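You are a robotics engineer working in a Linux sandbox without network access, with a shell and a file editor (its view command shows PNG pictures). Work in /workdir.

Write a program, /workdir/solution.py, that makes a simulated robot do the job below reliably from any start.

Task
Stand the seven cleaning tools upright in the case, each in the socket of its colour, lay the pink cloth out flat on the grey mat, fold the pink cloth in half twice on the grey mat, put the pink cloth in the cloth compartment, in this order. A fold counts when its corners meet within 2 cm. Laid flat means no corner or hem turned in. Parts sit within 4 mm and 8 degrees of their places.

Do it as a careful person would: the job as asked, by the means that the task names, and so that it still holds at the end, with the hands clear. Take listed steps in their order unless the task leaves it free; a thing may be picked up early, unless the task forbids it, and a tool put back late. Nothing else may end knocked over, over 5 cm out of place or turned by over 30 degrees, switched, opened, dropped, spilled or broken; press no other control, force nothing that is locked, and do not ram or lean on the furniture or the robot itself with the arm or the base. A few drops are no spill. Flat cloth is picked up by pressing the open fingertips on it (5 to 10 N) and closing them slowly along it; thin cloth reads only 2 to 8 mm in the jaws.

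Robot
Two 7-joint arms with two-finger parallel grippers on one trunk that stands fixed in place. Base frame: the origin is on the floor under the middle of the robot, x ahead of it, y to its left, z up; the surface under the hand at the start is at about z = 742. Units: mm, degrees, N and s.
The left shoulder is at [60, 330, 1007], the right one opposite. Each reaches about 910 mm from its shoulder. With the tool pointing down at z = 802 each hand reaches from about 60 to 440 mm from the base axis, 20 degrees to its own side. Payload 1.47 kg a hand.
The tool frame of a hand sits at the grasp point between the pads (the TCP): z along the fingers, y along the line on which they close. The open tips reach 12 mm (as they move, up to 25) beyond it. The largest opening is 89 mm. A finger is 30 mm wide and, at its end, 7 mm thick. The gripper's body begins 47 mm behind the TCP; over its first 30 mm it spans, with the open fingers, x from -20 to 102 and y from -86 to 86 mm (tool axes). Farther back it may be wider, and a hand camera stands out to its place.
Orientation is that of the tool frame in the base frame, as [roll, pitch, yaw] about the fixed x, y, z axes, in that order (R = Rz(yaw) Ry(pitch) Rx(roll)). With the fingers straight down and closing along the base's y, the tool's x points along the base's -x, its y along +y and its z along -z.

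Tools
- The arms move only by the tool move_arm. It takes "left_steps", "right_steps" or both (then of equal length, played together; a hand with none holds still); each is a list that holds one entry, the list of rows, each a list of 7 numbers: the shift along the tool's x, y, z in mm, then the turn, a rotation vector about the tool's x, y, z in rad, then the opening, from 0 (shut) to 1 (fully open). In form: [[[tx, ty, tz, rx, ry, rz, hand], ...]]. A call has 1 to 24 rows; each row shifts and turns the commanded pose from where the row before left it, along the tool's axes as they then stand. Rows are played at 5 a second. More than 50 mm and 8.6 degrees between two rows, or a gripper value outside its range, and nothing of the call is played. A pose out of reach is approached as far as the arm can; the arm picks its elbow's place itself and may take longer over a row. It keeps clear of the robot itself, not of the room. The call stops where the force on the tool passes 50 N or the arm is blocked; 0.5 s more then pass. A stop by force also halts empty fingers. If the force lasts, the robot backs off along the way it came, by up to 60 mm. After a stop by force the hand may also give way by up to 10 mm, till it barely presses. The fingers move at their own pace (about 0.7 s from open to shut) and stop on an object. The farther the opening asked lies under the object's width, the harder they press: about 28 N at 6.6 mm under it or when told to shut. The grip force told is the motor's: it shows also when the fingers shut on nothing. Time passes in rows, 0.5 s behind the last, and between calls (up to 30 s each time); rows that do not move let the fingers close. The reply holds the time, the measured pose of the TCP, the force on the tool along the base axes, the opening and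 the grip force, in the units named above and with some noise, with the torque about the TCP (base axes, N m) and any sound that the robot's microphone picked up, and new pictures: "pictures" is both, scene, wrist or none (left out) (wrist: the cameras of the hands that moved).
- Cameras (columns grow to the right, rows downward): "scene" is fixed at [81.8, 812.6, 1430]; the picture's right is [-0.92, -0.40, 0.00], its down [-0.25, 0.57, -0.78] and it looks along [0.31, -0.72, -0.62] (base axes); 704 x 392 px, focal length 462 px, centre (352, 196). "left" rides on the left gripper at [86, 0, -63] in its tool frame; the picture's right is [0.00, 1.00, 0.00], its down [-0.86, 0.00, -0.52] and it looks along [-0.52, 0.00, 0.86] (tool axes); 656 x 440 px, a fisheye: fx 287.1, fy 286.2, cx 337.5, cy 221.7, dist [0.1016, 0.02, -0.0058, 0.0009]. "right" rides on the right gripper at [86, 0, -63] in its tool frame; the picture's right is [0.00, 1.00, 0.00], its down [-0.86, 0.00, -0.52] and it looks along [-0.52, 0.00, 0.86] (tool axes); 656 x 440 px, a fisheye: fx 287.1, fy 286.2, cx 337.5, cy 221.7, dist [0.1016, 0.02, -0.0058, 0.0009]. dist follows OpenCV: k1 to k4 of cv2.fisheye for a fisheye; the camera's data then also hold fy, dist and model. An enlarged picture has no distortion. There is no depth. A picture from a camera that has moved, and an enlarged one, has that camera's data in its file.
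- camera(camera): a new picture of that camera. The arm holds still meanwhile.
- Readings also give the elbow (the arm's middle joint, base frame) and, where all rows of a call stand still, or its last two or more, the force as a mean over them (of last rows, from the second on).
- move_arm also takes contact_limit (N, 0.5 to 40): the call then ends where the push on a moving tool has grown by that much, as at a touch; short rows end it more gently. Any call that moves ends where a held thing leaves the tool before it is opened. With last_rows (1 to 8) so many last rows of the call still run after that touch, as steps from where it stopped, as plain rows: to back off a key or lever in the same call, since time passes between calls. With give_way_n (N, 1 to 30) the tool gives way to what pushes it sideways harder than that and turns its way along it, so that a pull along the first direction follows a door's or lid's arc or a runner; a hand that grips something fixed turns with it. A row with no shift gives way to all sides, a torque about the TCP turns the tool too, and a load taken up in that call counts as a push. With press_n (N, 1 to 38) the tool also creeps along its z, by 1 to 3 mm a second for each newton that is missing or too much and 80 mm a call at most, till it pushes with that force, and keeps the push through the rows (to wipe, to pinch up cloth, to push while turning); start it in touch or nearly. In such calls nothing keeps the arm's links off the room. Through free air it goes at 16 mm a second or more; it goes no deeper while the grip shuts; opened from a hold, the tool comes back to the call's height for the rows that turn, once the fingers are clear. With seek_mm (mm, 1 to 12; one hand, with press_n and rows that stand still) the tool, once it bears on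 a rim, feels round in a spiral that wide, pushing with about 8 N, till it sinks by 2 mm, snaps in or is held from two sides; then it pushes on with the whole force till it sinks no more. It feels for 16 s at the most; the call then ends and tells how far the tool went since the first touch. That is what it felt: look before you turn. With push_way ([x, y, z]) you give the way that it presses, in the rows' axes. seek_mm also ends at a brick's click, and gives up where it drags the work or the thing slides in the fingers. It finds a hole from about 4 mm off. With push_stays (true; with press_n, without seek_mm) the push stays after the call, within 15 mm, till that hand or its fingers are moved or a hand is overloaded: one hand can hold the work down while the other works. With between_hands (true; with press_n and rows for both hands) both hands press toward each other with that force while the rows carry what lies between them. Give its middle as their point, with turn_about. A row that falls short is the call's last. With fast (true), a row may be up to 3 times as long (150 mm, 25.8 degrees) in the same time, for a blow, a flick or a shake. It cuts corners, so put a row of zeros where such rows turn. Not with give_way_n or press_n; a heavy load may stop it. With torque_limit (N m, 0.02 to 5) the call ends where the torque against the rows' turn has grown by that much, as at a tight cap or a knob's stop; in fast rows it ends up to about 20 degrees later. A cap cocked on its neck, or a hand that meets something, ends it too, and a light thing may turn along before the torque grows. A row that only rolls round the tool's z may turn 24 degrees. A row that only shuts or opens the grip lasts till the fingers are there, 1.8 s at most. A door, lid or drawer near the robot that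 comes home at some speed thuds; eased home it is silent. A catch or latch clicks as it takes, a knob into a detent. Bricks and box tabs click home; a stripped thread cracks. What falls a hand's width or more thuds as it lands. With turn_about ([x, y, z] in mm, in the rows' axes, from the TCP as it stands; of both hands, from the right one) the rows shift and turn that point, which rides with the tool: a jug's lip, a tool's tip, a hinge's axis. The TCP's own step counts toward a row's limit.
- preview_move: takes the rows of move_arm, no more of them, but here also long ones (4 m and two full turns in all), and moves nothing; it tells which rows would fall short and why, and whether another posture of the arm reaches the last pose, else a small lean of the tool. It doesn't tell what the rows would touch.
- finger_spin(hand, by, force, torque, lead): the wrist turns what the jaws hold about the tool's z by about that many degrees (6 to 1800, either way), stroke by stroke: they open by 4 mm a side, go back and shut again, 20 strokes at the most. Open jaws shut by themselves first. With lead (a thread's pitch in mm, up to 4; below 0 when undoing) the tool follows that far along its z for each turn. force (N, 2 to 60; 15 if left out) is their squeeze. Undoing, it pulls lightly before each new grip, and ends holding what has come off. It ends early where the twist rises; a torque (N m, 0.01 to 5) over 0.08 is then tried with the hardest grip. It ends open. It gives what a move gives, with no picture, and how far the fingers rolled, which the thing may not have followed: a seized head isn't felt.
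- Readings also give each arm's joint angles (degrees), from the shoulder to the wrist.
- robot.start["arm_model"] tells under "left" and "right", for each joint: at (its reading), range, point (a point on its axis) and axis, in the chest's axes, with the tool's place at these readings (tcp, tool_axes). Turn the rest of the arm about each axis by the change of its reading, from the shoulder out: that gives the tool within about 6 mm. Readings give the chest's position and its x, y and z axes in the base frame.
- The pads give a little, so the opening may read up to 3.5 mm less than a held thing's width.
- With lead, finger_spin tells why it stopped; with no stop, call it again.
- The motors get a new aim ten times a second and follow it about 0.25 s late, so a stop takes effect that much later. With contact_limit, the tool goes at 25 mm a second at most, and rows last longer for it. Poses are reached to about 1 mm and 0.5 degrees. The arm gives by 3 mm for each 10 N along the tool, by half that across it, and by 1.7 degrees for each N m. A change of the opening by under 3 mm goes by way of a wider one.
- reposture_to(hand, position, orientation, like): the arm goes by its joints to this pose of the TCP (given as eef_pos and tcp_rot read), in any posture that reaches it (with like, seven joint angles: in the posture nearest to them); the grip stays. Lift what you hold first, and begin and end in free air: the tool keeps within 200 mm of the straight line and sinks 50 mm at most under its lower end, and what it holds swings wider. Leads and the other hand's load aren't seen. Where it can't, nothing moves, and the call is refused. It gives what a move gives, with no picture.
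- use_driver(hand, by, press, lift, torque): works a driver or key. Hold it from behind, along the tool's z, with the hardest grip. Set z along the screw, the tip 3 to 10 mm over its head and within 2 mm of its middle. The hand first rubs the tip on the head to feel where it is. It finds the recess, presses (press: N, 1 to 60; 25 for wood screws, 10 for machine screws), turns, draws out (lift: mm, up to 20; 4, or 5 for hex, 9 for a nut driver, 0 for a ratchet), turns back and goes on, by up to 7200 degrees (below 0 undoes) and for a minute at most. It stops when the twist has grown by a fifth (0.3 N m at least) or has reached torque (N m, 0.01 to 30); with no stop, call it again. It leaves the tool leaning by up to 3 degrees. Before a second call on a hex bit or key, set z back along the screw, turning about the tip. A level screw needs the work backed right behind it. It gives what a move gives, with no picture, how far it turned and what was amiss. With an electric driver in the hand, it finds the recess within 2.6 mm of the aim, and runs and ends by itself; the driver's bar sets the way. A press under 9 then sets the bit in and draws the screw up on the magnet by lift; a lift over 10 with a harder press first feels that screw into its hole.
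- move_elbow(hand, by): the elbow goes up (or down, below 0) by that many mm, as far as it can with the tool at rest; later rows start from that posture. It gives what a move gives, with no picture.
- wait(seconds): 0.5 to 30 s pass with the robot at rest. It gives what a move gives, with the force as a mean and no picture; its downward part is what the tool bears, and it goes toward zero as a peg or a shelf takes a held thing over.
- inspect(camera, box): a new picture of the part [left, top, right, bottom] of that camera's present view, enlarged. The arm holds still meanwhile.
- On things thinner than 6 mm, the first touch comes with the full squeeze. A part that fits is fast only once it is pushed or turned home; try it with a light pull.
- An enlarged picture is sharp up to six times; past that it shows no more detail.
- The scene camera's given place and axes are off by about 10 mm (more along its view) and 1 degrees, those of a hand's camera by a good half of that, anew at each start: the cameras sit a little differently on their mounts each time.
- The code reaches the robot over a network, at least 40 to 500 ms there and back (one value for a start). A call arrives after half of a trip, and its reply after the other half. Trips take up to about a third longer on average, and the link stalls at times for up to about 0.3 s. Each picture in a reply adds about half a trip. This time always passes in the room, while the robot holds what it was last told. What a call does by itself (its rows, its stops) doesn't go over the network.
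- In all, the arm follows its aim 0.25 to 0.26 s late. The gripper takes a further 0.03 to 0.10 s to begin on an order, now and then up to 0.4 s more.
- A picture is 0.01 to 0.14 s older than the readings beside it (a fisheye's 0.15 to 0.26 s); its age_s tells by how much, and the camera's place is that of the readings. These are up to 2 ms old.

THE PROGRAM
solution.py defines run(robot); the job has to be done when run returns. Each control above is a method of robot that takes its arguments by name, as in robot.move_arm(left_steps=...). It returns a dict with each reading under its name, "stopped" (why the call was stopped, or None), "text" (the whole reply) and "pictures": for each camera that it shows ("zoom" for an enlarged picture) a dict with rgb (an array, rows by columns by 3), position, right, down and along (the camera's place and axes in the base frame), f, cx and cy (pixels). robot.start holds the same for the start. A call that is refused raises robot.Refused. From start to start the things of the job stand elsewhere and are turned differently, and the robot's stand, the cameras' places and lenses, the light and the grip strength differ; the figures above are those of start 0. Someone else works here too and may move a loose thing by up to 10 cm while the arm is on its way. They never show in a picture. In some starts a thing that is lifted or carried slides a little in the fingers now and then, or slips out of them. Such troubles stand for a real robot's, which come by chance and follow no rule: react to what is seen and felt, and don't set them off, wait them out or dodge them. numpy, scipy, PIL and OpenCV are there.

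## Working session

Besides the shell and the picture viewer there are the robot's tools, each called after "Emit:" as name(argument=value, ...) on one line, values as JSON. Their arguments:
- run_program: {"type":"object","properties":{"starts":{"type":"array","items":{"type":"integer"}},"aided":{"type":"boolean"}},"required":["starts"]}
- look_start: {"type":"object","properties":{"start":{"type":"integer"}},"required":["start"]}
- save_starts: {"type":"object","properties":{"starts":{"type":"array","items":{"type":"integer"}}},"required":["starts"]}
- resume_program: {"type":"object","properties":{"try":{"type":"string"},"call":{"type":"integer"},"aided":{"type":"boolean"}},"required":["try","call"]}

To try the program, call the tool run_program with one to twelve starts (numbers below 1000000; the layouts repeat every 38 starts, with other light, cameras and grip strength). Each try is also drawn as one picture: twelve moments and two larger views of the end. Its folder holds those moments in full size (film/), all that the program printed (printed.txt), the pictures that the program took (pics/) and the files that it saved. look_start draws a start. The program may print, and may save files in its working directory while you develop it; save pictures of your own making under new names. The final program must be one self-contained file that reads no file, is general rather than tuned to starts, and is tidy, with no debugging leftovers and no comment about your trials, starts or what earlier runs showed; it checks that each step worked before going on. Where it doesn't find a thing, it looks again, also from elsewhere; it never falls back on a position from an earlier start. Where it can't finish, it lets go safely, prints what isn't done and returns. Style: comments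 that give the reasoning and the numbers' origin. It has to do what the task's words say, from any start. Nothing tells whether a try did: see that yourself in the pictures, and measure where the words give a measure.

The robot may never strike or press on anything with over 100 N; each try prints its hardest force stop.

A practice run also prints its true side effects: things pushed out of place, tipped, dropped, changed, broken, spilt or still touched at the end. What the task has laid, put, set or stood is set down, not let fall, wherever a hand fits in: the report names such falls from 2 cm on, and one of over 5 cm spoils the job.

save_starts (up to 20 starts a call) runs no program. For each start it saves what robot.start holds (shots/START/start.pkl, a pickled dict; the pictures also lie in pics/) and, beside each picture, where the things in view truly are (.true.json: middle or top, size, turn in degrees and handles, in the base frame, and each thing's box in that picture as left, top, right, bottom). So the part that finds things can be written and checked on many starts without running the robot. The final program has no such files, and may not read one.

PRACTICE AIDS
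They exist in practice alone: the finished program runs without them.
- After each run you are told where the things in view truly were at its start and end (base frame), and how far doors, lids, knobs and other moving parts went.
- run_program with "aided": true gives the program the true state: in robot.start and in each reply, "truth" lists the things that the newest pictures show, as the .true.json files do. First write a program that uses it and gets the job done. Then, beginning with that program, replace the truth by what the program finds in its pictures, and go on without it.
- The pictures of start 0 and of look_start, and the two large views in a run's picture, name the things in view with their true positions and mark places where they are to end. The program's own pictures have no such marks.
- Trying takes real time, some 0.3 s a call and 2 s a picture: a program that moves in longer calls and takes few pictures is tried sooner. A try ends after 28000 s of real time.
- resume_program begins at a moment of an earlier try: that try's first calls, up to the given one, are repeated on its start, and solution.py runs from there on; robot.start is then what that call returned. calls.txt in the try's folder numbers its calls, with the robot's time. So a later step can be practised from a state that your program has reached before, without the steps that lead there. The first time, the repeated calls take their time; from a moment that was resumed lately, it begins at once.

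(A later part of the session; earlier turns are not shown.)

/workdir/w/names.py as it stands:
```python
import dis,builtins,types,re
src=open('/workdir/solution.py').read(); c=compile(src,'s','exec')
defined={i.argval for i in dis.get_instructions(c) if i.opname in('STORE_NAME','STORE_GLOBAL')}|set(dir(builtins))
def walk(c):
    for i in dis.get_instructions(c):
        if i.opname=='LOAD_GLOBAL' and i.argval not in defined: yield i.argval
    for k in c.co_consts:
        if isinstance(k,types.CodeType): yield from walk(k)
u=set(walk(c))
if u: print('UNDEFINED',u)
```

```bash
cd /workdir; wc -l src/*.py; cat w/build.sh; cat w/exp4.py
```

```text
   252 src/10_base.py
   225 src/20_rig.py
   142 src/30_find.py
   141 src/32_toolsee.py
   258 src/35_site.py
   241 src/40_tools.py
   199 src/50_clothsee.py
   248 src/55_handling.py
   369 src/60_cloth.py
   219 src/65_fold.py
    36 src/70_run.py
  2330 total
#!/bin/bash
# build.sh            -> final solution.py ; build.sh dev [files] -> with logging hooks
cd /workdir; cat src/*.py > w/sol.py
if [ -z "$1" ]; then cp w/sol.py solution.py; else shift; cat w/sol.py w/dev.py "$@" > solution.py; fi
python3 w/names.py
(cd /tmp; python3 -c "import runpy; runpy.run_path(\"/workdir/solution.py\")")
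_run=run
def run(robot):
    try: _run(Spy(robot))
    except TimeoutError: log('TIME')
    except Exception: log(traceback.format_exc())
LIMIT=1000
```

```bash
cd /workdir; cat src/65_fold.py
```

```text
# ------------------------------------------------------------------------------------------
# Folding the cloth and putting it away
# ------------------------------------------------------------------------------------------
FOLD_PATH = ((205, 140, 0), (185, 112, 0), (130, 72, 15), (65, 38, 35), (0, 16, 50))
PACKET_PATH = ((152, 290, -45), (152, 178, -45), (136, 133, -40), (85, 74, -30), (28, 29, -15), (0, 10, -4))
# Turning one end over onto the other, as (share of the way, height, lean toward that other end).
FLIP_PATH = ((0, 0, 65), (0.07, 40, 35), (0.25, 70, 5), (0.5, 82, -20), (0.75, 70, -40), (0.93, 40, -55), (1, 18, -55))
OVERHANG, BITE = 22.0, 19.0     # of the end beyond the table, and of the fingers on it
OFF_HEMS = 52.0
SCOOP_POSTURE = (-10, 28, -30, 130, 60, 100, -78)       # elbow up, fingers pointing in from the right
FOLDED_SIDES = {1: ((112, 250), (150, 295)), 2: ((112, 125), (144, 149))}
GATHERS = ((66, 13), (70, 16), (76, 19), (84, 23))
PACKET_REACH = 92.0


class Folder(Spreader):
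    """Lifted at the middles of two opposite sides, the cloth hangs in two halves and is laid down
    folded once. Fingers that pinch from above take only the top layer, so for the second fold
    one end is laid over the table's edge, where a finger gets under both."""

    def __init__(self, site):
        super().__init__(site)
        self.trails = []        # for each fold made so far, the bearing from it to the free edges
        self.gathers = []       # the ways of taking the packet that are yet to be tried

    @property
    def brink(self):
        """The y of the table's right edge."""
        return self.site.mat.middle[1] + TABLE_FROM_MAT[0, 1]

    def is_folded(self, outline, times):
        """Corners that are 20 mm apart would make a side 10 mm longer or leave as much missing.
        Halves that lie askew show best along the first fold's free hems, which lie flattest."""
        least, most = FOLDED_SIDES[times]
        if len(self.trails) == times: log('folded?', times, outline.sides, outline.missing)
        sides = np.sort(outline.sides).reshape(2, 2).T
        return (len(self.trails) >= times and np.all((least < sides) & (sides < most)) and outline.missing.max() < 15
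                and outline.sides[outline.side_before(self.trails[0] + 180)] < CLOTH_SIZE + 9)

    def flip_poses(self, start, end):
        """The right hand's ideal poses for turning the cloth over, with its tips going from start to end."""
        turn = bearing(end - start)
        return [{self.rig.right: Pose.putting(TIP, at_height(start + share * (end - start), MAT_Z + height), turn - 90, lean * toward(turn))}
                for share, height, lean in FLIP_PATH]

    def fold_once(self, outline):
        """It is laid down wholly on the mat, and then once more with its end over the brink."""
        mat, plans = self.site.mat, []
        k = outline.side_before(90)
        holds = list(self.pair_holds((outline.mid_side(k), outline.mid_side(k + 2)), ANY_TILT))
        for (cost, hold), x in itertools.product(sorted(holds, key=lambda option: option[0])[:6], mat.middle[0] + np.arange(-100, 101, 20)):
            turn = 180 * round(hold.frame.turn / 180)
            goal = Frame(np.array([x, self.brink - OVERHANG + HALF]) - 48 * toward(turn), turn)
            start = np.array([x, self.brink]) + (HALF / 2 - OFF_HEMS) * toward(turn)
            with suppress(Setback):
                ideals = hold.ideal(goal, *FOLD_PATH[-1]), *self.flip_poses(start, start + (0, CLOTH_SIZE - 2 * BITE))[::3]
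                plans.append((cost + sum(map(shortfall, ideals)) / 15 + abs(x - mat.middle[0]) / 200, hold, goal))
        try:
            hold, goal = self.choose(plans, FOLD_PATH, "fold the cloth")
        except NoRoom:      # there is more of it nearer to the robot and further from the case
            return self.pull(outline, 90 * np.argmax(mat.to_local(outline.middle)))
        log('fold', goal.middle - mat.middle, goal.turn, hold.leaning, [int(length(p.lean)) for p in hold.poses.values()], shortfall(hold.ideal(goal, *FOLD_PATH[-1])))
        self.pinch(self.hover(hold, outline, FOLD_GAP))
        for place, over in ((Frame(goal.middle + (0, OVERHANG + 28), goal.turn), 0), (goal, 80)):
            self.hoist(hold, place, *FOLD_PATH[0][:2], over=over)
            self.lay(hold, place, FOLD_PATH)
            self.rig.settle()
            hold = hold.moved(place)
        self.release(hold.poses)
        self.trails, self.known_corners = [goal.turn], goal.to_base([(HALF - 25, -HALF), (HALF - 25, HALF)])

    def scoop(self, pose):
        """Takes the lower finger down outside the overhanging end, in under it and up to this
        pose. Then the upper finger closes on it."""
        hand, inward = self.rig.right, at_height(unit(pose.lean), 0)

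        def station(back, height, gap):
            lower = np.array([0, -np.sign(pose.axes[2, 1]) * gap / 2, finger_reach(gap)])
            return Pose.putting(lower, pose.to_base(TIP) - back * inward + height * UP, pose.yaw, pose.lean)

        ready = station(BITE + 15, 60, 62)
        self.site.travel(hand, ready, 62)
        if hand.wound_up:
            self.rig.move(hand.to(ready + 70 * UP))
            self.rig.untwist(hand, ready + 60 * UP, SCOOP_POSTURE)
            self.rig.move(hand.to(ready, stride=25))
        self.rig.move(*(hand.to(station(*place, 62), stride=12) for place in ((BITE + 15, -30), (5, -30), (2, -8), (0, 0))),
                      hand.to(station(0, 0, 0), 0, rows=6), hand.to(rows=2))
        self.check_hold([hand])

    def fold_again(self, outline):
        rig, k = self.rig, outline.side_before(90)
        ends = np.roll(outline.quad, -k, axis=0).reshape(2, 2, 2)
        corners = np.array([max(end, key=lambda point: point @ toward(self.trails[0])) for end in ends])
        end = corners[1] + OFF_HEMS * unit(ends[1].mean(axis=0) - corners[1])
        along = unit(ends[1].mean(axis=0) - ends[0].mean(axis=0))
        span = (end[1] - self.brink + OVERHANG - BITE) / along[1]
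        log('flip', end, along, span)
        ideals = self.flip_poses(end - span * along, end - (CLOTH_SIZE + 6 - span) * along)
        self.scoop(ideals[0][rig.right])
        rig.move(*(together(within_reach(ideal), stride=12) for ideal in ideals[1:]))
        self.check_hold([rig.right])
        self.release([rig.right])
        self.trails[1:], self.known_corners, self.gathers = [bearing(along)], corners[1:], list(GATHERS)

    def pat(self, hold, frame, ground=MAT_Z):
        """Where the cloth was held its upper layers stay arched, till they are pressed down."""
        poses = hold.at(frame, 20, ground - MAT_Z)
        self.rig.move(together(poses, 50, gap=0, rows=4))
        self.press(poses, DRAW)
        self.rig.move(together(poses, 40, stride=10))

    def plan_stow(self, frame, gap, bite):
        """The hold on the packet's corner, and its goal on a diagonal of the compartment."""
        case, turn, plans = self.site.case, frame.turn, []
        # Tilted fingertips would leave room for the lowest layer to pass beneath them.
        options = [(-tilt / 3, Pose.putting(TIP, at_height(frame.middle, MAT_Z + corner_drop(tilt)), yaw, tilt * toward(turn)))
                   for tilt in (0, -10, -20, -30) for yaw in (turn, turn + 180)]
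        pinches = [(cost - hand.side / 2, poses) for hand in self.rig.hands for cost, poses in self.pinches({hand: options}, gap)]
        for (cost, poses), diagonal in itertools.product(pinches, (45, -45, 135, -135)):
            hold, trail = Hold(frame, poses), case.turn + diagonal
            goal = Frame(case.to_base(COMPARTMENT_AT) - (PACKET_REACH - bite) * toward(trail), trail)
            with suppress(Setback):
                strain = sum(shortfall(hold.ideal(goal, *station)) for station in PACKET_PATH)
                plans.append((cost + abs(diagonal) / 180 + strain / 40, hold, goal))
        return self.choose(plans, PACKET_PATH, "put the cloth away")

    def corner_patch(self, outline, turn):
        """Places at which the scene camera shows the packet's corner, if it sees all of it."""
        seen = Outline.seen(self.rig.look_from_afar(outline.grown(80)), outline.middle, 150)
        if seen is None or seen.share < 0.9 * outline.share:
            return None
        tip = Frame(min(seen.points, key=lambda point: point @ toward(turn)), turn)
        return at_height(tip.to_base(level_grid(np.array([26, 0]), 10, 0, 2)[..., :2]), MAT_Z)

    def stow(self, outline):
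        """The fingers stand on the mat either side of the packet's loose corner, so they gather
        up all four layers just where these have to stay together. Hanging from there, it is laid
        down along a diagonal of the compartment."""
        rig = self.rig
        gap, bite = self.gathers.pop(0) if self.gathers else GATHERS[-1]
        corner = max(outline.quad, key=lambda point: point @ toward(self.trails).sum(axis=0))
        turn = bearing(outline.quad.mean(axis=0) - corner)
        frame = Frame(corner + bite * toward(turn), turn)
        rig.rest(rig.right)
        patch = self.corner_patch(outline, turn) if self.gathers else None
        self.site.check_case(rig.left)
        hold, goal = self.plan_stow(frame, gap, bite)
        log('stow', [h.side for h in hold.poses], self.site.case.middle, hold.frame.turn, goal.turn, goal.turn - self.site.case.turn, hold.leaning, [length(p.lean) for p in hold.poses.values()], [shortfall(hold.ideal(goal, *station)) for station in PACKET_PATH])
        self.hover(hold, outline, gap)
        if (gap, bite) == GATHERS[0]:       # once it is gathered, a pat would topple its tips
            self.pat(hold, frame)
        rig.move(together(hold.poses, HOVER, gap=gap, rows=4))
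        self.pinch(hold.at(frame, height=finger_reach(gap) - TIP[2]))
        lift = [together(hold.at(frame, 0.6 * back, *rest), stride=20) for back, *rest in PACKET_PATH[::-1]]
        rig.move(lift[2])
        rig.settle()
        if patch is not None:
            view = rig.look_from_afar(patch)
            log('left?', np.mean(view.sample(pinkness(view), patch) > 0))
            if np.mean(view.sample(pinkness(view), patch) > 0) > 0.15:
                rig.move(lift[1], lift[0])
                self.release(hold.poses)
                raise Setback("a corner of the cloth stayed on the mat")
        rig.move(*lift[3:])
        self.lay(hold, goal, PACKET_PATH)
        self.release(hold.poses)
        self.pat(hold, goal, CASE_FLOOR)

    def tuck_in(self):
        """Tells whether the packet is in its compartment, after pushing in what rests on the wall."""
        rig, case, hand = self.rig, self.site.case, self.rig.left
        compartment = Frame(case.to_base(COMPARTMENT_AT), case.turn)
        for _ in range(4):
            rig.rest(rig.right)
            rig.move(hand.to(hand.view_pose(at_height(compartment.middle, CASE_FLOOR), 330, above=18), OPEN))
            rig.settle()
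            outline = Outline.seen(hand.look_closely(level_grid(compartment.middle, 130, CASE_TOP, 130)), compartment.middle, 160, CASE_TOP)
            if outline is None:
                return False
            local = compartment.to_local(outline.points)
            index, axis = peak(np.abs(local))
            excess = abs(local[index, axis]) - COMPARTMENT_SIZE / 2
            log('stowed?', outline.sides, outline.missing, excess)
            if not 2 < excess < 40:
                break
            frame = Frame(outline.points[index], case.turn + 90 * axis + 180 * (local[index, axis] > 0))
            path = (-20, 40), (-20, 0), (excess + 12, 0)
            with suppress(NoRoom):
                hold = self.fingertips(frame, CASE_TOP + 2.5, path)
                for pusher, pose in hold.at(frame, *path[0]).items():
                    rig.rest(rig.other(pusher))
                    self.site.travel(pusher, pose, 0)
                self.stroke(hold, path)
        # A layer that has come open on the way sticks out and spoils the square.
        return excess < 10 and outline.sides.max() < 150 and outline.missing.max() < 18

    def step(self):
        """Looks at the cloth and does what comes next. Tells whether the job was finished already.
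        A fold that has come out badly is spread out again."""
        try:
            outline = self.look()
            if self.is_folded(outline, 2):
                self.stow(outline)
            elif self.is_folded(outline, 1):
                self.fold_again(outline)
            elif not self.is_flat(outline):
                self.trails = []
                self.spread(outline)
            elif not self.smooth_corners(outline):
                self.fold_once(outline)
        except Astray:
            if len(self.trails) == 2 and self.tuck_in():
                return True
            self.trails = []
            self.fetch()
        return False
```

```bash
cd /workdir; cat src/60_cloth.py
```

```text
# ------------------------------------------------------------------------------------------
# Spreading the cloth
# ------------------------------------------------------------------------------------------
# Standing on their corners, the fingers take the cloth along; standing flat, they often slide.
INWARD_TILT = (12, 20, 28)
ANY_TILT = (*INWARD_TILT, 0, -12, 38, -22, -32)
# Ways of laying hanging cloth down, as (distance from the end, height, lean). The hands go
# further than the cloth is long, so that its end is dragged a little and can't tuck under.
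STRIP_PATH = ((420, 370, 0), (310, 325, 0), (170, 225, 0), (0, 150, 0))
TRIANGLE_PATH = ((300, 230, 0), (215, 180, 0), (100, 110, 0), (25, 45, 15), (0, 15, 25))
SHEET_PATH = ((290, 235, 0), (215, 190, 0), (100, 115, 0), (25, 50, -10), (-8, 28, -20), (0, 10, -15))

# Strokes over a corner that is turned in, as (distance inward, height) from 32 mm within its crease.
# The outward one turns back a tip that lies on top; the inward one rolls the crease off one beneath.
OUTWARD = ((0, 14), (0, 5), (0, 1.5), (-42, 1.5))
INWARD = ((0, 14), (-38, 14), (-38, 10), (-28, 7), (-19, 0))


def rectangle(near, far, half):
    return np.array([(near, -half), (far, -half), (far, half), (near, half)], float)


# Where the cloth ends up, from the line between the hands.
TRIANGLE = np.array([(0, -150), (0, 150), (200, 0)])
SHEET = rectangle(-20, CLOTH_SIZE - 60, HALF)
SHEET_TURNS = np.arange(-10, 11, 5)     # more would not fit on the mat


class Spreader(Handler):
    """Gets the cloth from any heap to lying flat on the mat.

    One hand takes it beside a free corner and draws it out into a strip, whose far end is the
    opposite corner. Laid down by these two, it forms a triangle with a third corner at the apex.
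    Held beside two neighbouring corners, it hangs open and is laid out."""

    def __init__(self, site):
        super().__init__(site)
        self.known_corners = []     # where the last step has left corners of the cloth
        self.pulls = []             # the ends of the laid sheet that are yet to be pulled
        self.strokes = []           # and the strokes that its corners may yet get
        self.relaid = False         # whether the last step was to lay it out by two corners

    def overview(self, hand):
        """A view from over the mat, and the cloth's rough outline in it."""
        rig, mat = self.rig, self.site.mat
        if not self.holding(rig.other(hand)):
            rig.rest(rig.other(hand))
        with suppress(FellShort):
            rig.move(hand.to(hand.view_pose(at_height(mat.middle, MAT_Z), 420, above=18), OPEN))
        rig.settle()
        return Outline.seen(hand.look(), mat.middle, 450)

    def look(self, hand=None, heights=False):
        """The outline of the cloth on the mat; its heights take three more views."""
        rig, hand = self.rig, hand or self.rig.right
        outline = self.overview(hand)
        if outline is None or np.any(np.abs(self.site.mat.to_local(outline.middle)) > MAT_SIZE / 2):
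            raise Astray("the cloth is not on the mat")
        view = hand.look_closely(outline.grown(12))
        outline = Outline.seen(view, outline.middle, 240) or outline
        if heights:
            others = []
            for slant, aside in ((28, 0), (-12, 26), (-12, -26)):
                rig.move(hand.to(hand.view_pose(at_height(outline.middle, MAT_Z), 380, slant, above=18, aside=aside)))
                rig.settle()
                others.append(hand.look_closely(outline.grown(20)))
            outline.measure_heights(view, others)
        return outline

    def likelihood(self, corner):
        return corner.promise + any(length(corner.at - known) < 45 for known in self.known_corners) / 2

    def pair_holds(self, edges, tilts, sides=(1, -1)):
        """(cost, hold) for the ways in which the two hands can pinch pleats into two edges.
        The cloth is to trail to the left (side 1) or the right (-1) of the line between them."""
        middle, line = (edges[0].middle + edges[1].middle) / 2, bearing(edges[1].middle - edges[0].middle)
        ahead = np.mean([hand.heading(middle) for hand in self.rig.hands])
        hands = self.rig.hands[::-1] if wrap(line - ahead) > 0 else self.rig.hands
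        for cost, poses in self.pinches({hand: pleat_poses(edge, tilts) for hand, edge in zip(hands, edges)}):
            for side in sides:
                yield cost, Hold(Frame(middle, line + 90 * side), poses)

    def plans(self, holds, turns, shape, path, sequel=lambda goal: 0, shift=(0, 0)):
        """(cost, hold, goal) for laying each hold down with each turn that leaves the arms
        uncrossed. sequel gives what the next step will cost from there."""
        places = {}
        for (cost, hold), turn in itertools.product(holds, turns):
            tips = {hand: hold.frame.to_local(pose.to_base(TIP)) for hand, pose in hold.poses.items()}
            if tips[self.rig.left][1] * np.cos(np.radians(turn)) <= 0:
                continue
            if turn not in places:
                stations = {hand: [tip, tip + (0.85 * path[0][0], 0)] for hand, tip in tips.items()}
                strain, goal = self.place(turn, shape, stations, shift)
                places[turn] = strain + sequel(goal), goal.middle
            strain, middle = places[turn]
            yield cost + strain, hold, Frame(middle, wrap(turn, hold.frame.turn))

    def first_hold(self, outline):
        """The best one-handed hold beside a free corner, and whether that corner lies back along
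        the outline (way 1) or ahead (-1). Failing that, a hold away from any corner."""
        edges, options = [], []
        for corner, way in itertools.product(outline.corners[:5], (1, -1)):
            edge, doubt = outline.edge(corner.along + way * OFF_CORNER)
            short = max(OFF_CORNER - corner.runs[int(way < 0)], 0)
            edges.append((doubt - 2 * self.likelihood(corner) + short / 30, edge, way))
        for along in np.arange(0, len(outline.points) * OUTLINE_PITCH, 30):
            edges.append((*outline.edge(along)[::-1], 1))
        for doubt, edge, way in sorted(edges, key=lambda entry: entry[0]):
            if len(options) < 12 and outline.off_corners(edge):
                options += [(doubt + cost / 20 + way * hand.side / 10 + hand.side / 10, Hold(edge, poses), way)
                            for hand in self.rig.hands for cost, poses in self.pinches({hand: pleat_poses(edge, ANY_TILT)})]
        if not options:
            raise Astray("no edge of the cloth can be reached")
        return min(options, key=lambda option: option[0])[1:]

    def draw_out(self, hold, twist, extent):
        """Lifts the cloth by one hand and drags its lower end, which is expected to trail that
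        far behind, into the other one's reach."""
        (hand,), hold, plans = hold.poses, hold.moved(hold.present), []
        shape = [(80, 0), *rectangle(extent - 80, extent + 20, 90), (extent + 90, 0)]
        stations = {hand: [(0, 0), (360, 0)], self.rig.other(hand): [(extent - 80, -50), (extent - 80, 50)]}
        for turn in range(50, 151, 10):
            cost, goal = self.place(-hand.side * turn, shape, stations)
            plans += [(cost + abs(turn - 100) / 100 + abs(off) / 30,
                       Hold(Frame(hold.frame.middle, hold.frame.turn + twist + off), hold.poses), goal)
                      for off in range(-60, 61, 20)]
        hold, goal = self.choose(plans, STRIP_PATH, "draw the cloth out")
        self.hoist(hold, goal, *STRIP_PATH[0][:2], over=80)
        self.lay(hold, goal, STRIP_PATH)
        return goal

    def far_edges(self, hand, strip):
        """Looks at the free end of a strip for places beside the corner there, which may be
        curled or half hidden. This hold only has to stretch the strip, so any near it will do."""
        end = strip.to_base((220, 0))
        with suppress(FellShort):
            self.rig.move(hand.to(hand.view_pose(at_height(end, MAT_Z), 300, 10), OPEN))
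        self.rig.settle()
        outline = Outline.seen(hand.look_closely(at_height(strip.to_base(rectangle(60, 340, 130)), MAT_Z)), end, 200)
        if outline is None:
            raise Slipped("the cloth is not where it was laid")
        distances = length(outline.points - strip.middle) * (strip.to_local(outline.points)[:, 0] > 60)
        if distances.max() < 140:
            raise Setback("the cloth hangs bunched up")
        ends = [corner.along for corner in outline.corners
                if corner.promise > 0.2 and length(corner.at - strip.middle) > distances.max() - 15]
        edges = [outline.edge(along + way * OFF_CORNER) for along in (*ends, np.argmax(distances) * OUTLINE_PITCH) for way in (1, -1)]
        log('far', distances.max(), [(round(c.promise, 2), strip.to_local(c.at), c.runs) for c in outline.corners if c.along in ends], [round(e[1], 2) for e in edges])
        return outline, [edge for edge, _ in sorted(edges, key=lambda option: option[1]) if outline.off_corners(edge)]

    def apex_edges(self, hand, way):
        """Looks for the free corner at the end of the hem that begins by the other hand, and for
        the place beside it on its other hem, which lies that way along the outline. Where the
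        triangle's second layer is in the way there, the first hem has to do."""
        outline, edges = self.look(hand), []
        for corner, hem in itertools.product(outline.broad_corners, (way, -way)):
            offset = self.rig.other(hand).tip[:2] - corner.at
            edge, doubt = outline.edge(corner.along + hem * OFF_CORNER)
            if 150 < length(offset) < CLOTH_SIZE and corner.sides[int(way > 0)] @ unit(offset) > 0.75 and doubt < 0.7:
                log('apex', hem * way, corner.blunt, length(offset), corner.runs, doubt)
                edges.append((doubt - corner.runs[int(way < 0)] / 200 + 2 * (hem != way), edge))
        return outline, [edge for _, edge in sorted(edges, key=lambda option: option[0])]

    def join(self, anchor, outline, edges, side, width, turns, shape, path, **wishes):
        """The free hand joins the anchoring one on one of these edges, and they lay the cloth
        down, trailing to the left (side 1) or right (-1) of the line from the anchor to the
        other hand. Returns hold and goal, or None if there is no way to."""
        first, = anchor.poses
        second = self.rig.other(first)
        for edge in edges:
            line = bearing(edge.middle - first.tip[:2])
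            frame = Frame((edge.middle + first.tip[:2]) / 2, line + 90 * side)
            options = self.pinches({first: [(0, first.pose)], second: pleat_poses(edge, ANY_TILT)})
            for _, poses in sorted(options, key=lambda option: option[0]):
                # Each hand will turn its pleat to run toward the other.
                twists = {first: line - anchor.present.turn, second: line + 180 - edge.turn}
                slack = Hold(frame, {hand: Pose.putting(TIP, at_height(pose.to_base(TIP), MAT_Z), pose.yaw + wrap(twists[hand]),
                                                        INWARD_TILT[0] * toward(line + 180 * (hand is second)))
                                     for hand, pose in poses.items()})
                plans = self.plans([(0, slack.widened((width - slack.width) / 2))],
                                   turns + 90 * (side - first.side), shape, path, **wishes)
                try:
                    hold, goal = self.choose(plans, path, "lay the cloth down")
                except NoRoom:
                    continue
                self.pinch(self.hover(Hold(frame, poses), outline))
                return self.lay_taut(hold, goal, path), goal
        return None

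    def lay_taut(self, hold, goal, path):
        back, height = path[1][0], path[0][1]
        slack = hold.widened((length(self.rig.left.tip - self.rig.right.tip) - hold.width) / 2 - 6)
        self.hoist(slack, goal, back, height, over=HALF / 2)
        hold = self.stretch(hold, goal, back, height)
        self.lay(hold, goal, path)
        return hold

    def leave_sheet(self, hold, goal, side=1):
        """The sheet is least tidy where it was held, most so on the left (side 1) or the right of
        the way it trails. So it is first pulled away from there."""
        self.release(hold.poses)
        turn = 90 * round(goal.turn / 90)
        self.pulls, self.strokes = [turn - 90 * side * k for k in range(2, 8)], [OUTWARD, INWARD, OUTWARD]
        self.known_corners = []

    def open_up(self, outline):
        """From a heap by way of strip and triangle to the open sheet."""
        anchor, way = self.first_hold(outline)
        first, = anchor.poses
        second = self.rig.other(first)

        def apex_cost(goal):
            """Will the second arm get past the first one to the apex?"""
            tips = {first: (0, 150 * way), second: (160, -20 * way)}
            poses = {hand: Pose.putting(TIP, at_height(goal.to_base(tip), MAT_Z + HOVER * (hand is second)),
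                                        hand.heading(goal.middle)) for hand, tip in tips.items()}
            return (max(40 - arm_clearance(poses, 0), 0) / 10
                    + max(length((poses[second].tcp - second.shoulder)[:2]) - 660, 0) / 15)

        log('anchor', first.name, way, anchor.frame.middle)
        self.pinch(self.hover(anchor, outline))
        self.known_corners, extent = [], CLOTH_SIZE + 5
        for twist in (0, 60, -60):
            strip = self.draw_out(anchor, twist, extent)
            outline, edges = self.far_edges(second, strip)
            extent = min(extent - 30, strip.to_local(outline.points)[:, 0].max())
            if self.join(anchor, outline, edges, way, 300, way * np.arange(-40, 21, 10), TRIANGLE, TRIANGLE_PATH, sequel=apex_cost):
                self.known_corners = [second.tip[:2]]
                self.release([second])
                laid = self.join(anchor, *self.apex_edges(second, -way), -way, 245, SHEET_TURNS, SHEET, SHEET_PATH, shift=(100, 40 * way))
                return self.leave_sheet(*laid, -way) if laid else self.release([first])
            self.rig.rest(second)
        raise Setback("the second hand found no place on the cloth")

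    def lay_by_end(self, outline):
        """Lays the cloth out anew from two free corners with a whole hem between them, held
        beside them on their other hems. Tells whether there were such corners."""
        options = []
        for first, second in outline.hems():
            edges, doubts = zip(outline.edge(first.along - OFF_CORNER), outline.edge(second.along + OFF_CORNER))
            likelihood = self.likelihood(first) + self.likelihood(second)
            log('end', first.at, second.at, doubts, likelihood)
            # On a cloth that is nearly open, even a curled corner is surely one of its own.
            if max(doubts) < 1 + outline.share and likelihood > 1 - outline.share:
                plans = self.plans(self.pair_holds(edges, ANY_TILT, (1,)), np.r_[SHEET_TURNS, SHEET_TURNS + 180],
                                   SHEET, SHEET_PATH, shift=(100, 0))
                with suppress(NoRoom):
                    options.append((sum(doubts) - likelihood, *self.choose(plans, SHEET_PATH, "lay the cloth out")))
        if options:
            _, hold, goal = min(options, key=lambda option: option[0])
            self.pinch(self.hover(hold, outline))
            self.leave_sheet(self.lay_taut(hold, goal, SHEET_PATH), goal)
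        return bool(options)

    def on_mat(self, points, margin=0.0):
        return np.all(np.abs(self.site.mat.to_local(points)) < MAT_SIZE / 2 - margin)

    def pull(self, outline, turn):
        """Slides the sheet so that it trails with that bearing, by the leading corners or else
        by the middle between them. The mat holds the rest back, which takes out ridges and
        unrolls a hem that is tucked under."""
        k = outline.side_before(turn)
        frame = Frame(outline.mid_side(k).middle, turn)
        inward, along = frame.to_local(outline.points).T
        # A short side may have a corner tucked under, where pressing would leave a crease.
        lacking = CLOTH_SIZE - outline.sides[k]
        aside = max(outline.sides[k] / 2 - 25 - max(1.5 * lacking, 0), 80)

        def touches(hand, station):
            point = at_height(frame.to_base((inward[np.abs(along - station) < 15].min() + 24, station)), MAT_Z)
            for outward, yaw in itertools.product((0, 15, -15, 28, -28, 42), (turn, turn + 180)):
                lean = 10 * toward(turn) + outward * toward(hand.heading(point))
                yield abs(outward) / 40, Pose.putting(TIP, point + corner_drop(length(lean)) * UP, yaw, lean)

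        (left, right), gaps = self.rig.hands, {1: 70, 2: 0}
        room = MAT_SIZE / 2 @ np.abs(toward(turn)) - frame.to_local(self.site.mat.middle)[0] + inward.min() - 20
        longest = np.clip(room, 60 if outline.share < 0.95 else 10, 110)
        plans = [(cost - 3 * len(poses) - way / 20, Hold(frame, poses), Frame(frame.to_base((-way, 0)), turn))
                 for stations in ({left: aside, right: -aside}, {left: -aside, right: aside}, {left: 0}, {right: 0})
                 for cost, poses in self.pinches({hand: touches(hand, at) for hand, at in stations.items()}, gaps[len(stations)])
                 for way in np.arange(longest, 9, -15)]
        hold, goal = self.choose(plans, ((0, 0, 0),), "pull the cloth smooth")
        log('pull', turn, length(goal.middle - frame.middle), aside, [h.side * int(length(p.lean)) for h, p in hold.poses.items()])
        self.press(self.hover(hold, outline, gaps[len(hold.poses)]), DRAW)
        self.draw(hold.poses, frame, length(goal.middle - frame.middle), np.clip(lacking / 2 + 5, 3, 10))

    def fingertips(self, frame, z, path):
        """The hold of one closed hand at a frame and height, its flat side along the frame's x."""
        options = [(abs(lean) / 10, Pose.putting(TIP, at_height(frame.middle, z), frame.turn + side, lean * toward(frame.turn)))
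                   for lean in (0, -12, 12, -24, 24, -36, 36) for side in (90, -90)]
        plans = [(cost + length(frame.middle - hand.shoulder[:2]) / 300, Hold(frame, poses), frame)
                 for hand in self.rig.hands for cost, poses in self.pinches({hand: options}, 0)]
        return self.choose(plans, path, "stroke the cloth")[0]

    def stroke(self, hold, path):
        for station in path:
            self.rig.move(together(hold.at(hold.frame, *station), stride=5))
        self.rig.move(together(hold.at(hold.frame, path[-1][0], 90), stride=20))

    def smooth_corners(self, outline):
        """Gives each corner that is turned in the next kind of stroke. Tells whether it did."""
        ears = [corner for corner in outline.broad_corners if corner.blunt > 6 and self.strokes]
        path = self.strokes.pop(0) if ears else None
        for corner in ears:
            log('ear', corner.blunt, corner.at, len(self.strokes))
            turn = bearing(corner.sides.sum(axis=0))
            with suppress(NoRoom):
                hold = self.fingertips(Frame(corner.at + 32 * toward(turn), turn), MAT_Z + 2, path)
                # The heights have to be finer than the arm knows them, so they count from a touch.
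                self.press(self.hover(hold, outline, 0), TOUCH)
                self.stroke(Hold(hold.frame, {hand: hand.pose for hand in hold.poses}), path)
        return bool(ears)

    def is_flat(self, outline):
        """A hem turned in takes 20 mm off two sides, and more than a corner's tip leaves 15
        missing. While many pulls are still to come, even low ridges are not put up with."""
        log('flat?', outline.share, outline.sides, outline.missing)
        leeway = 1 - len(self.pulls) / 12
        return (outline.share > 0.95 and np.all(np.abs(outline.sides - CLOTH_SIZE) < 15 * leeway)
                and outline.missing.max() < 9 + 4 * leeway and self.on_mat(outline.points))

    def spread(self, outline):
        """Takes the cloth one step nearer to lying flat."""
        if self.pulls and outline.share > 0.6:
            return self.pull(outline, self.pulls.pop(0))
        self.pulls, outline = [], self.look(heights=True)
        # If laying it out by two corners has left it doubled, they were not its own.
        self.relaid = (outline.share > 0.7 or not self.relaid) and self.lay_by_end(outline)
        if not self.relaid:
            self.open_up(outline)

    def fetch(self):
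        """Brings the cloth from wherever it lies to the middle of the mat."""
        site, rig = self.site, self.rig
        rig.rest(rig.right)
        outline = site.search(rig.left, lambda view: Outline.seen(view, site.mat.to_base(TABLE_FROM_MAT.mean(axis=0)), 480), "cloth")
        middle = outline.points.mean(axis=0)
        places = (middle + np.array([0.0, 0.4, 0.8])[:, None, None] * (outline.points[::150] - middle)).reshape(-1, 2)
        for place, hand in itertools.product(places[site.on_table(places, 30)], rig.hands):
            heading, point = hand.heading(place), at_height(place, site.ground(place))
            options = [(0, Pose.putting(finger_reach(PINCH_GAP) * UP, point + corner_drop(tilt) * UP, heading, tilt * toward(heading)))
                       for tilt in (*INWARD_TILT, -12, 40)]
            for _, poses in self.pinches({hand: options}):
                hold = Hold(Frame(place, heading), poses)
                self.pinch(self.hover(hold, outline))
                return self.let_go()
        raise Setback("the cloth is out of reach")

    def let_go(self):
        """Lays what the hands hold on the mat and takes them clear. It is lowered on a slope,
        since it would coil up into a tight heap if it came straight down."""
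        rig, mat = self.rig, self.site.mat
        hands = [hand for hand in rig.hands if self.holding(hand)]
        for hand in rig.hands:
            if hand not in hands:
                rig.move(hand.to(gap=max(hand.asked_gap, 20)))
                rig.rest(hand)
        if hands:
            middle = np.mean([hand.tip for hand in hands], axis=0)
            way, height = (np.array([115, -115 * hands[0].side]), 360) if len(hands) == 1 else (np.array([100, 0]), 240)
            stations = at_height(middle, MAT_Z + height), at_height(mat.middle + way, MAT_Z + height), at_height(mat.middle - way, MAT_Z + 22)
            for poses in [{hand: hand.tip_pose(hand.tip - middle + station, hand.pose.yaw) for hand in hands} for station in stations]:
                with suppress(FellShort):       # the next station is nearer
                    rig.move(together(poses, stride=20))
            self.release(hands)
        for hand in hands:
            rig.rest(hand)
```

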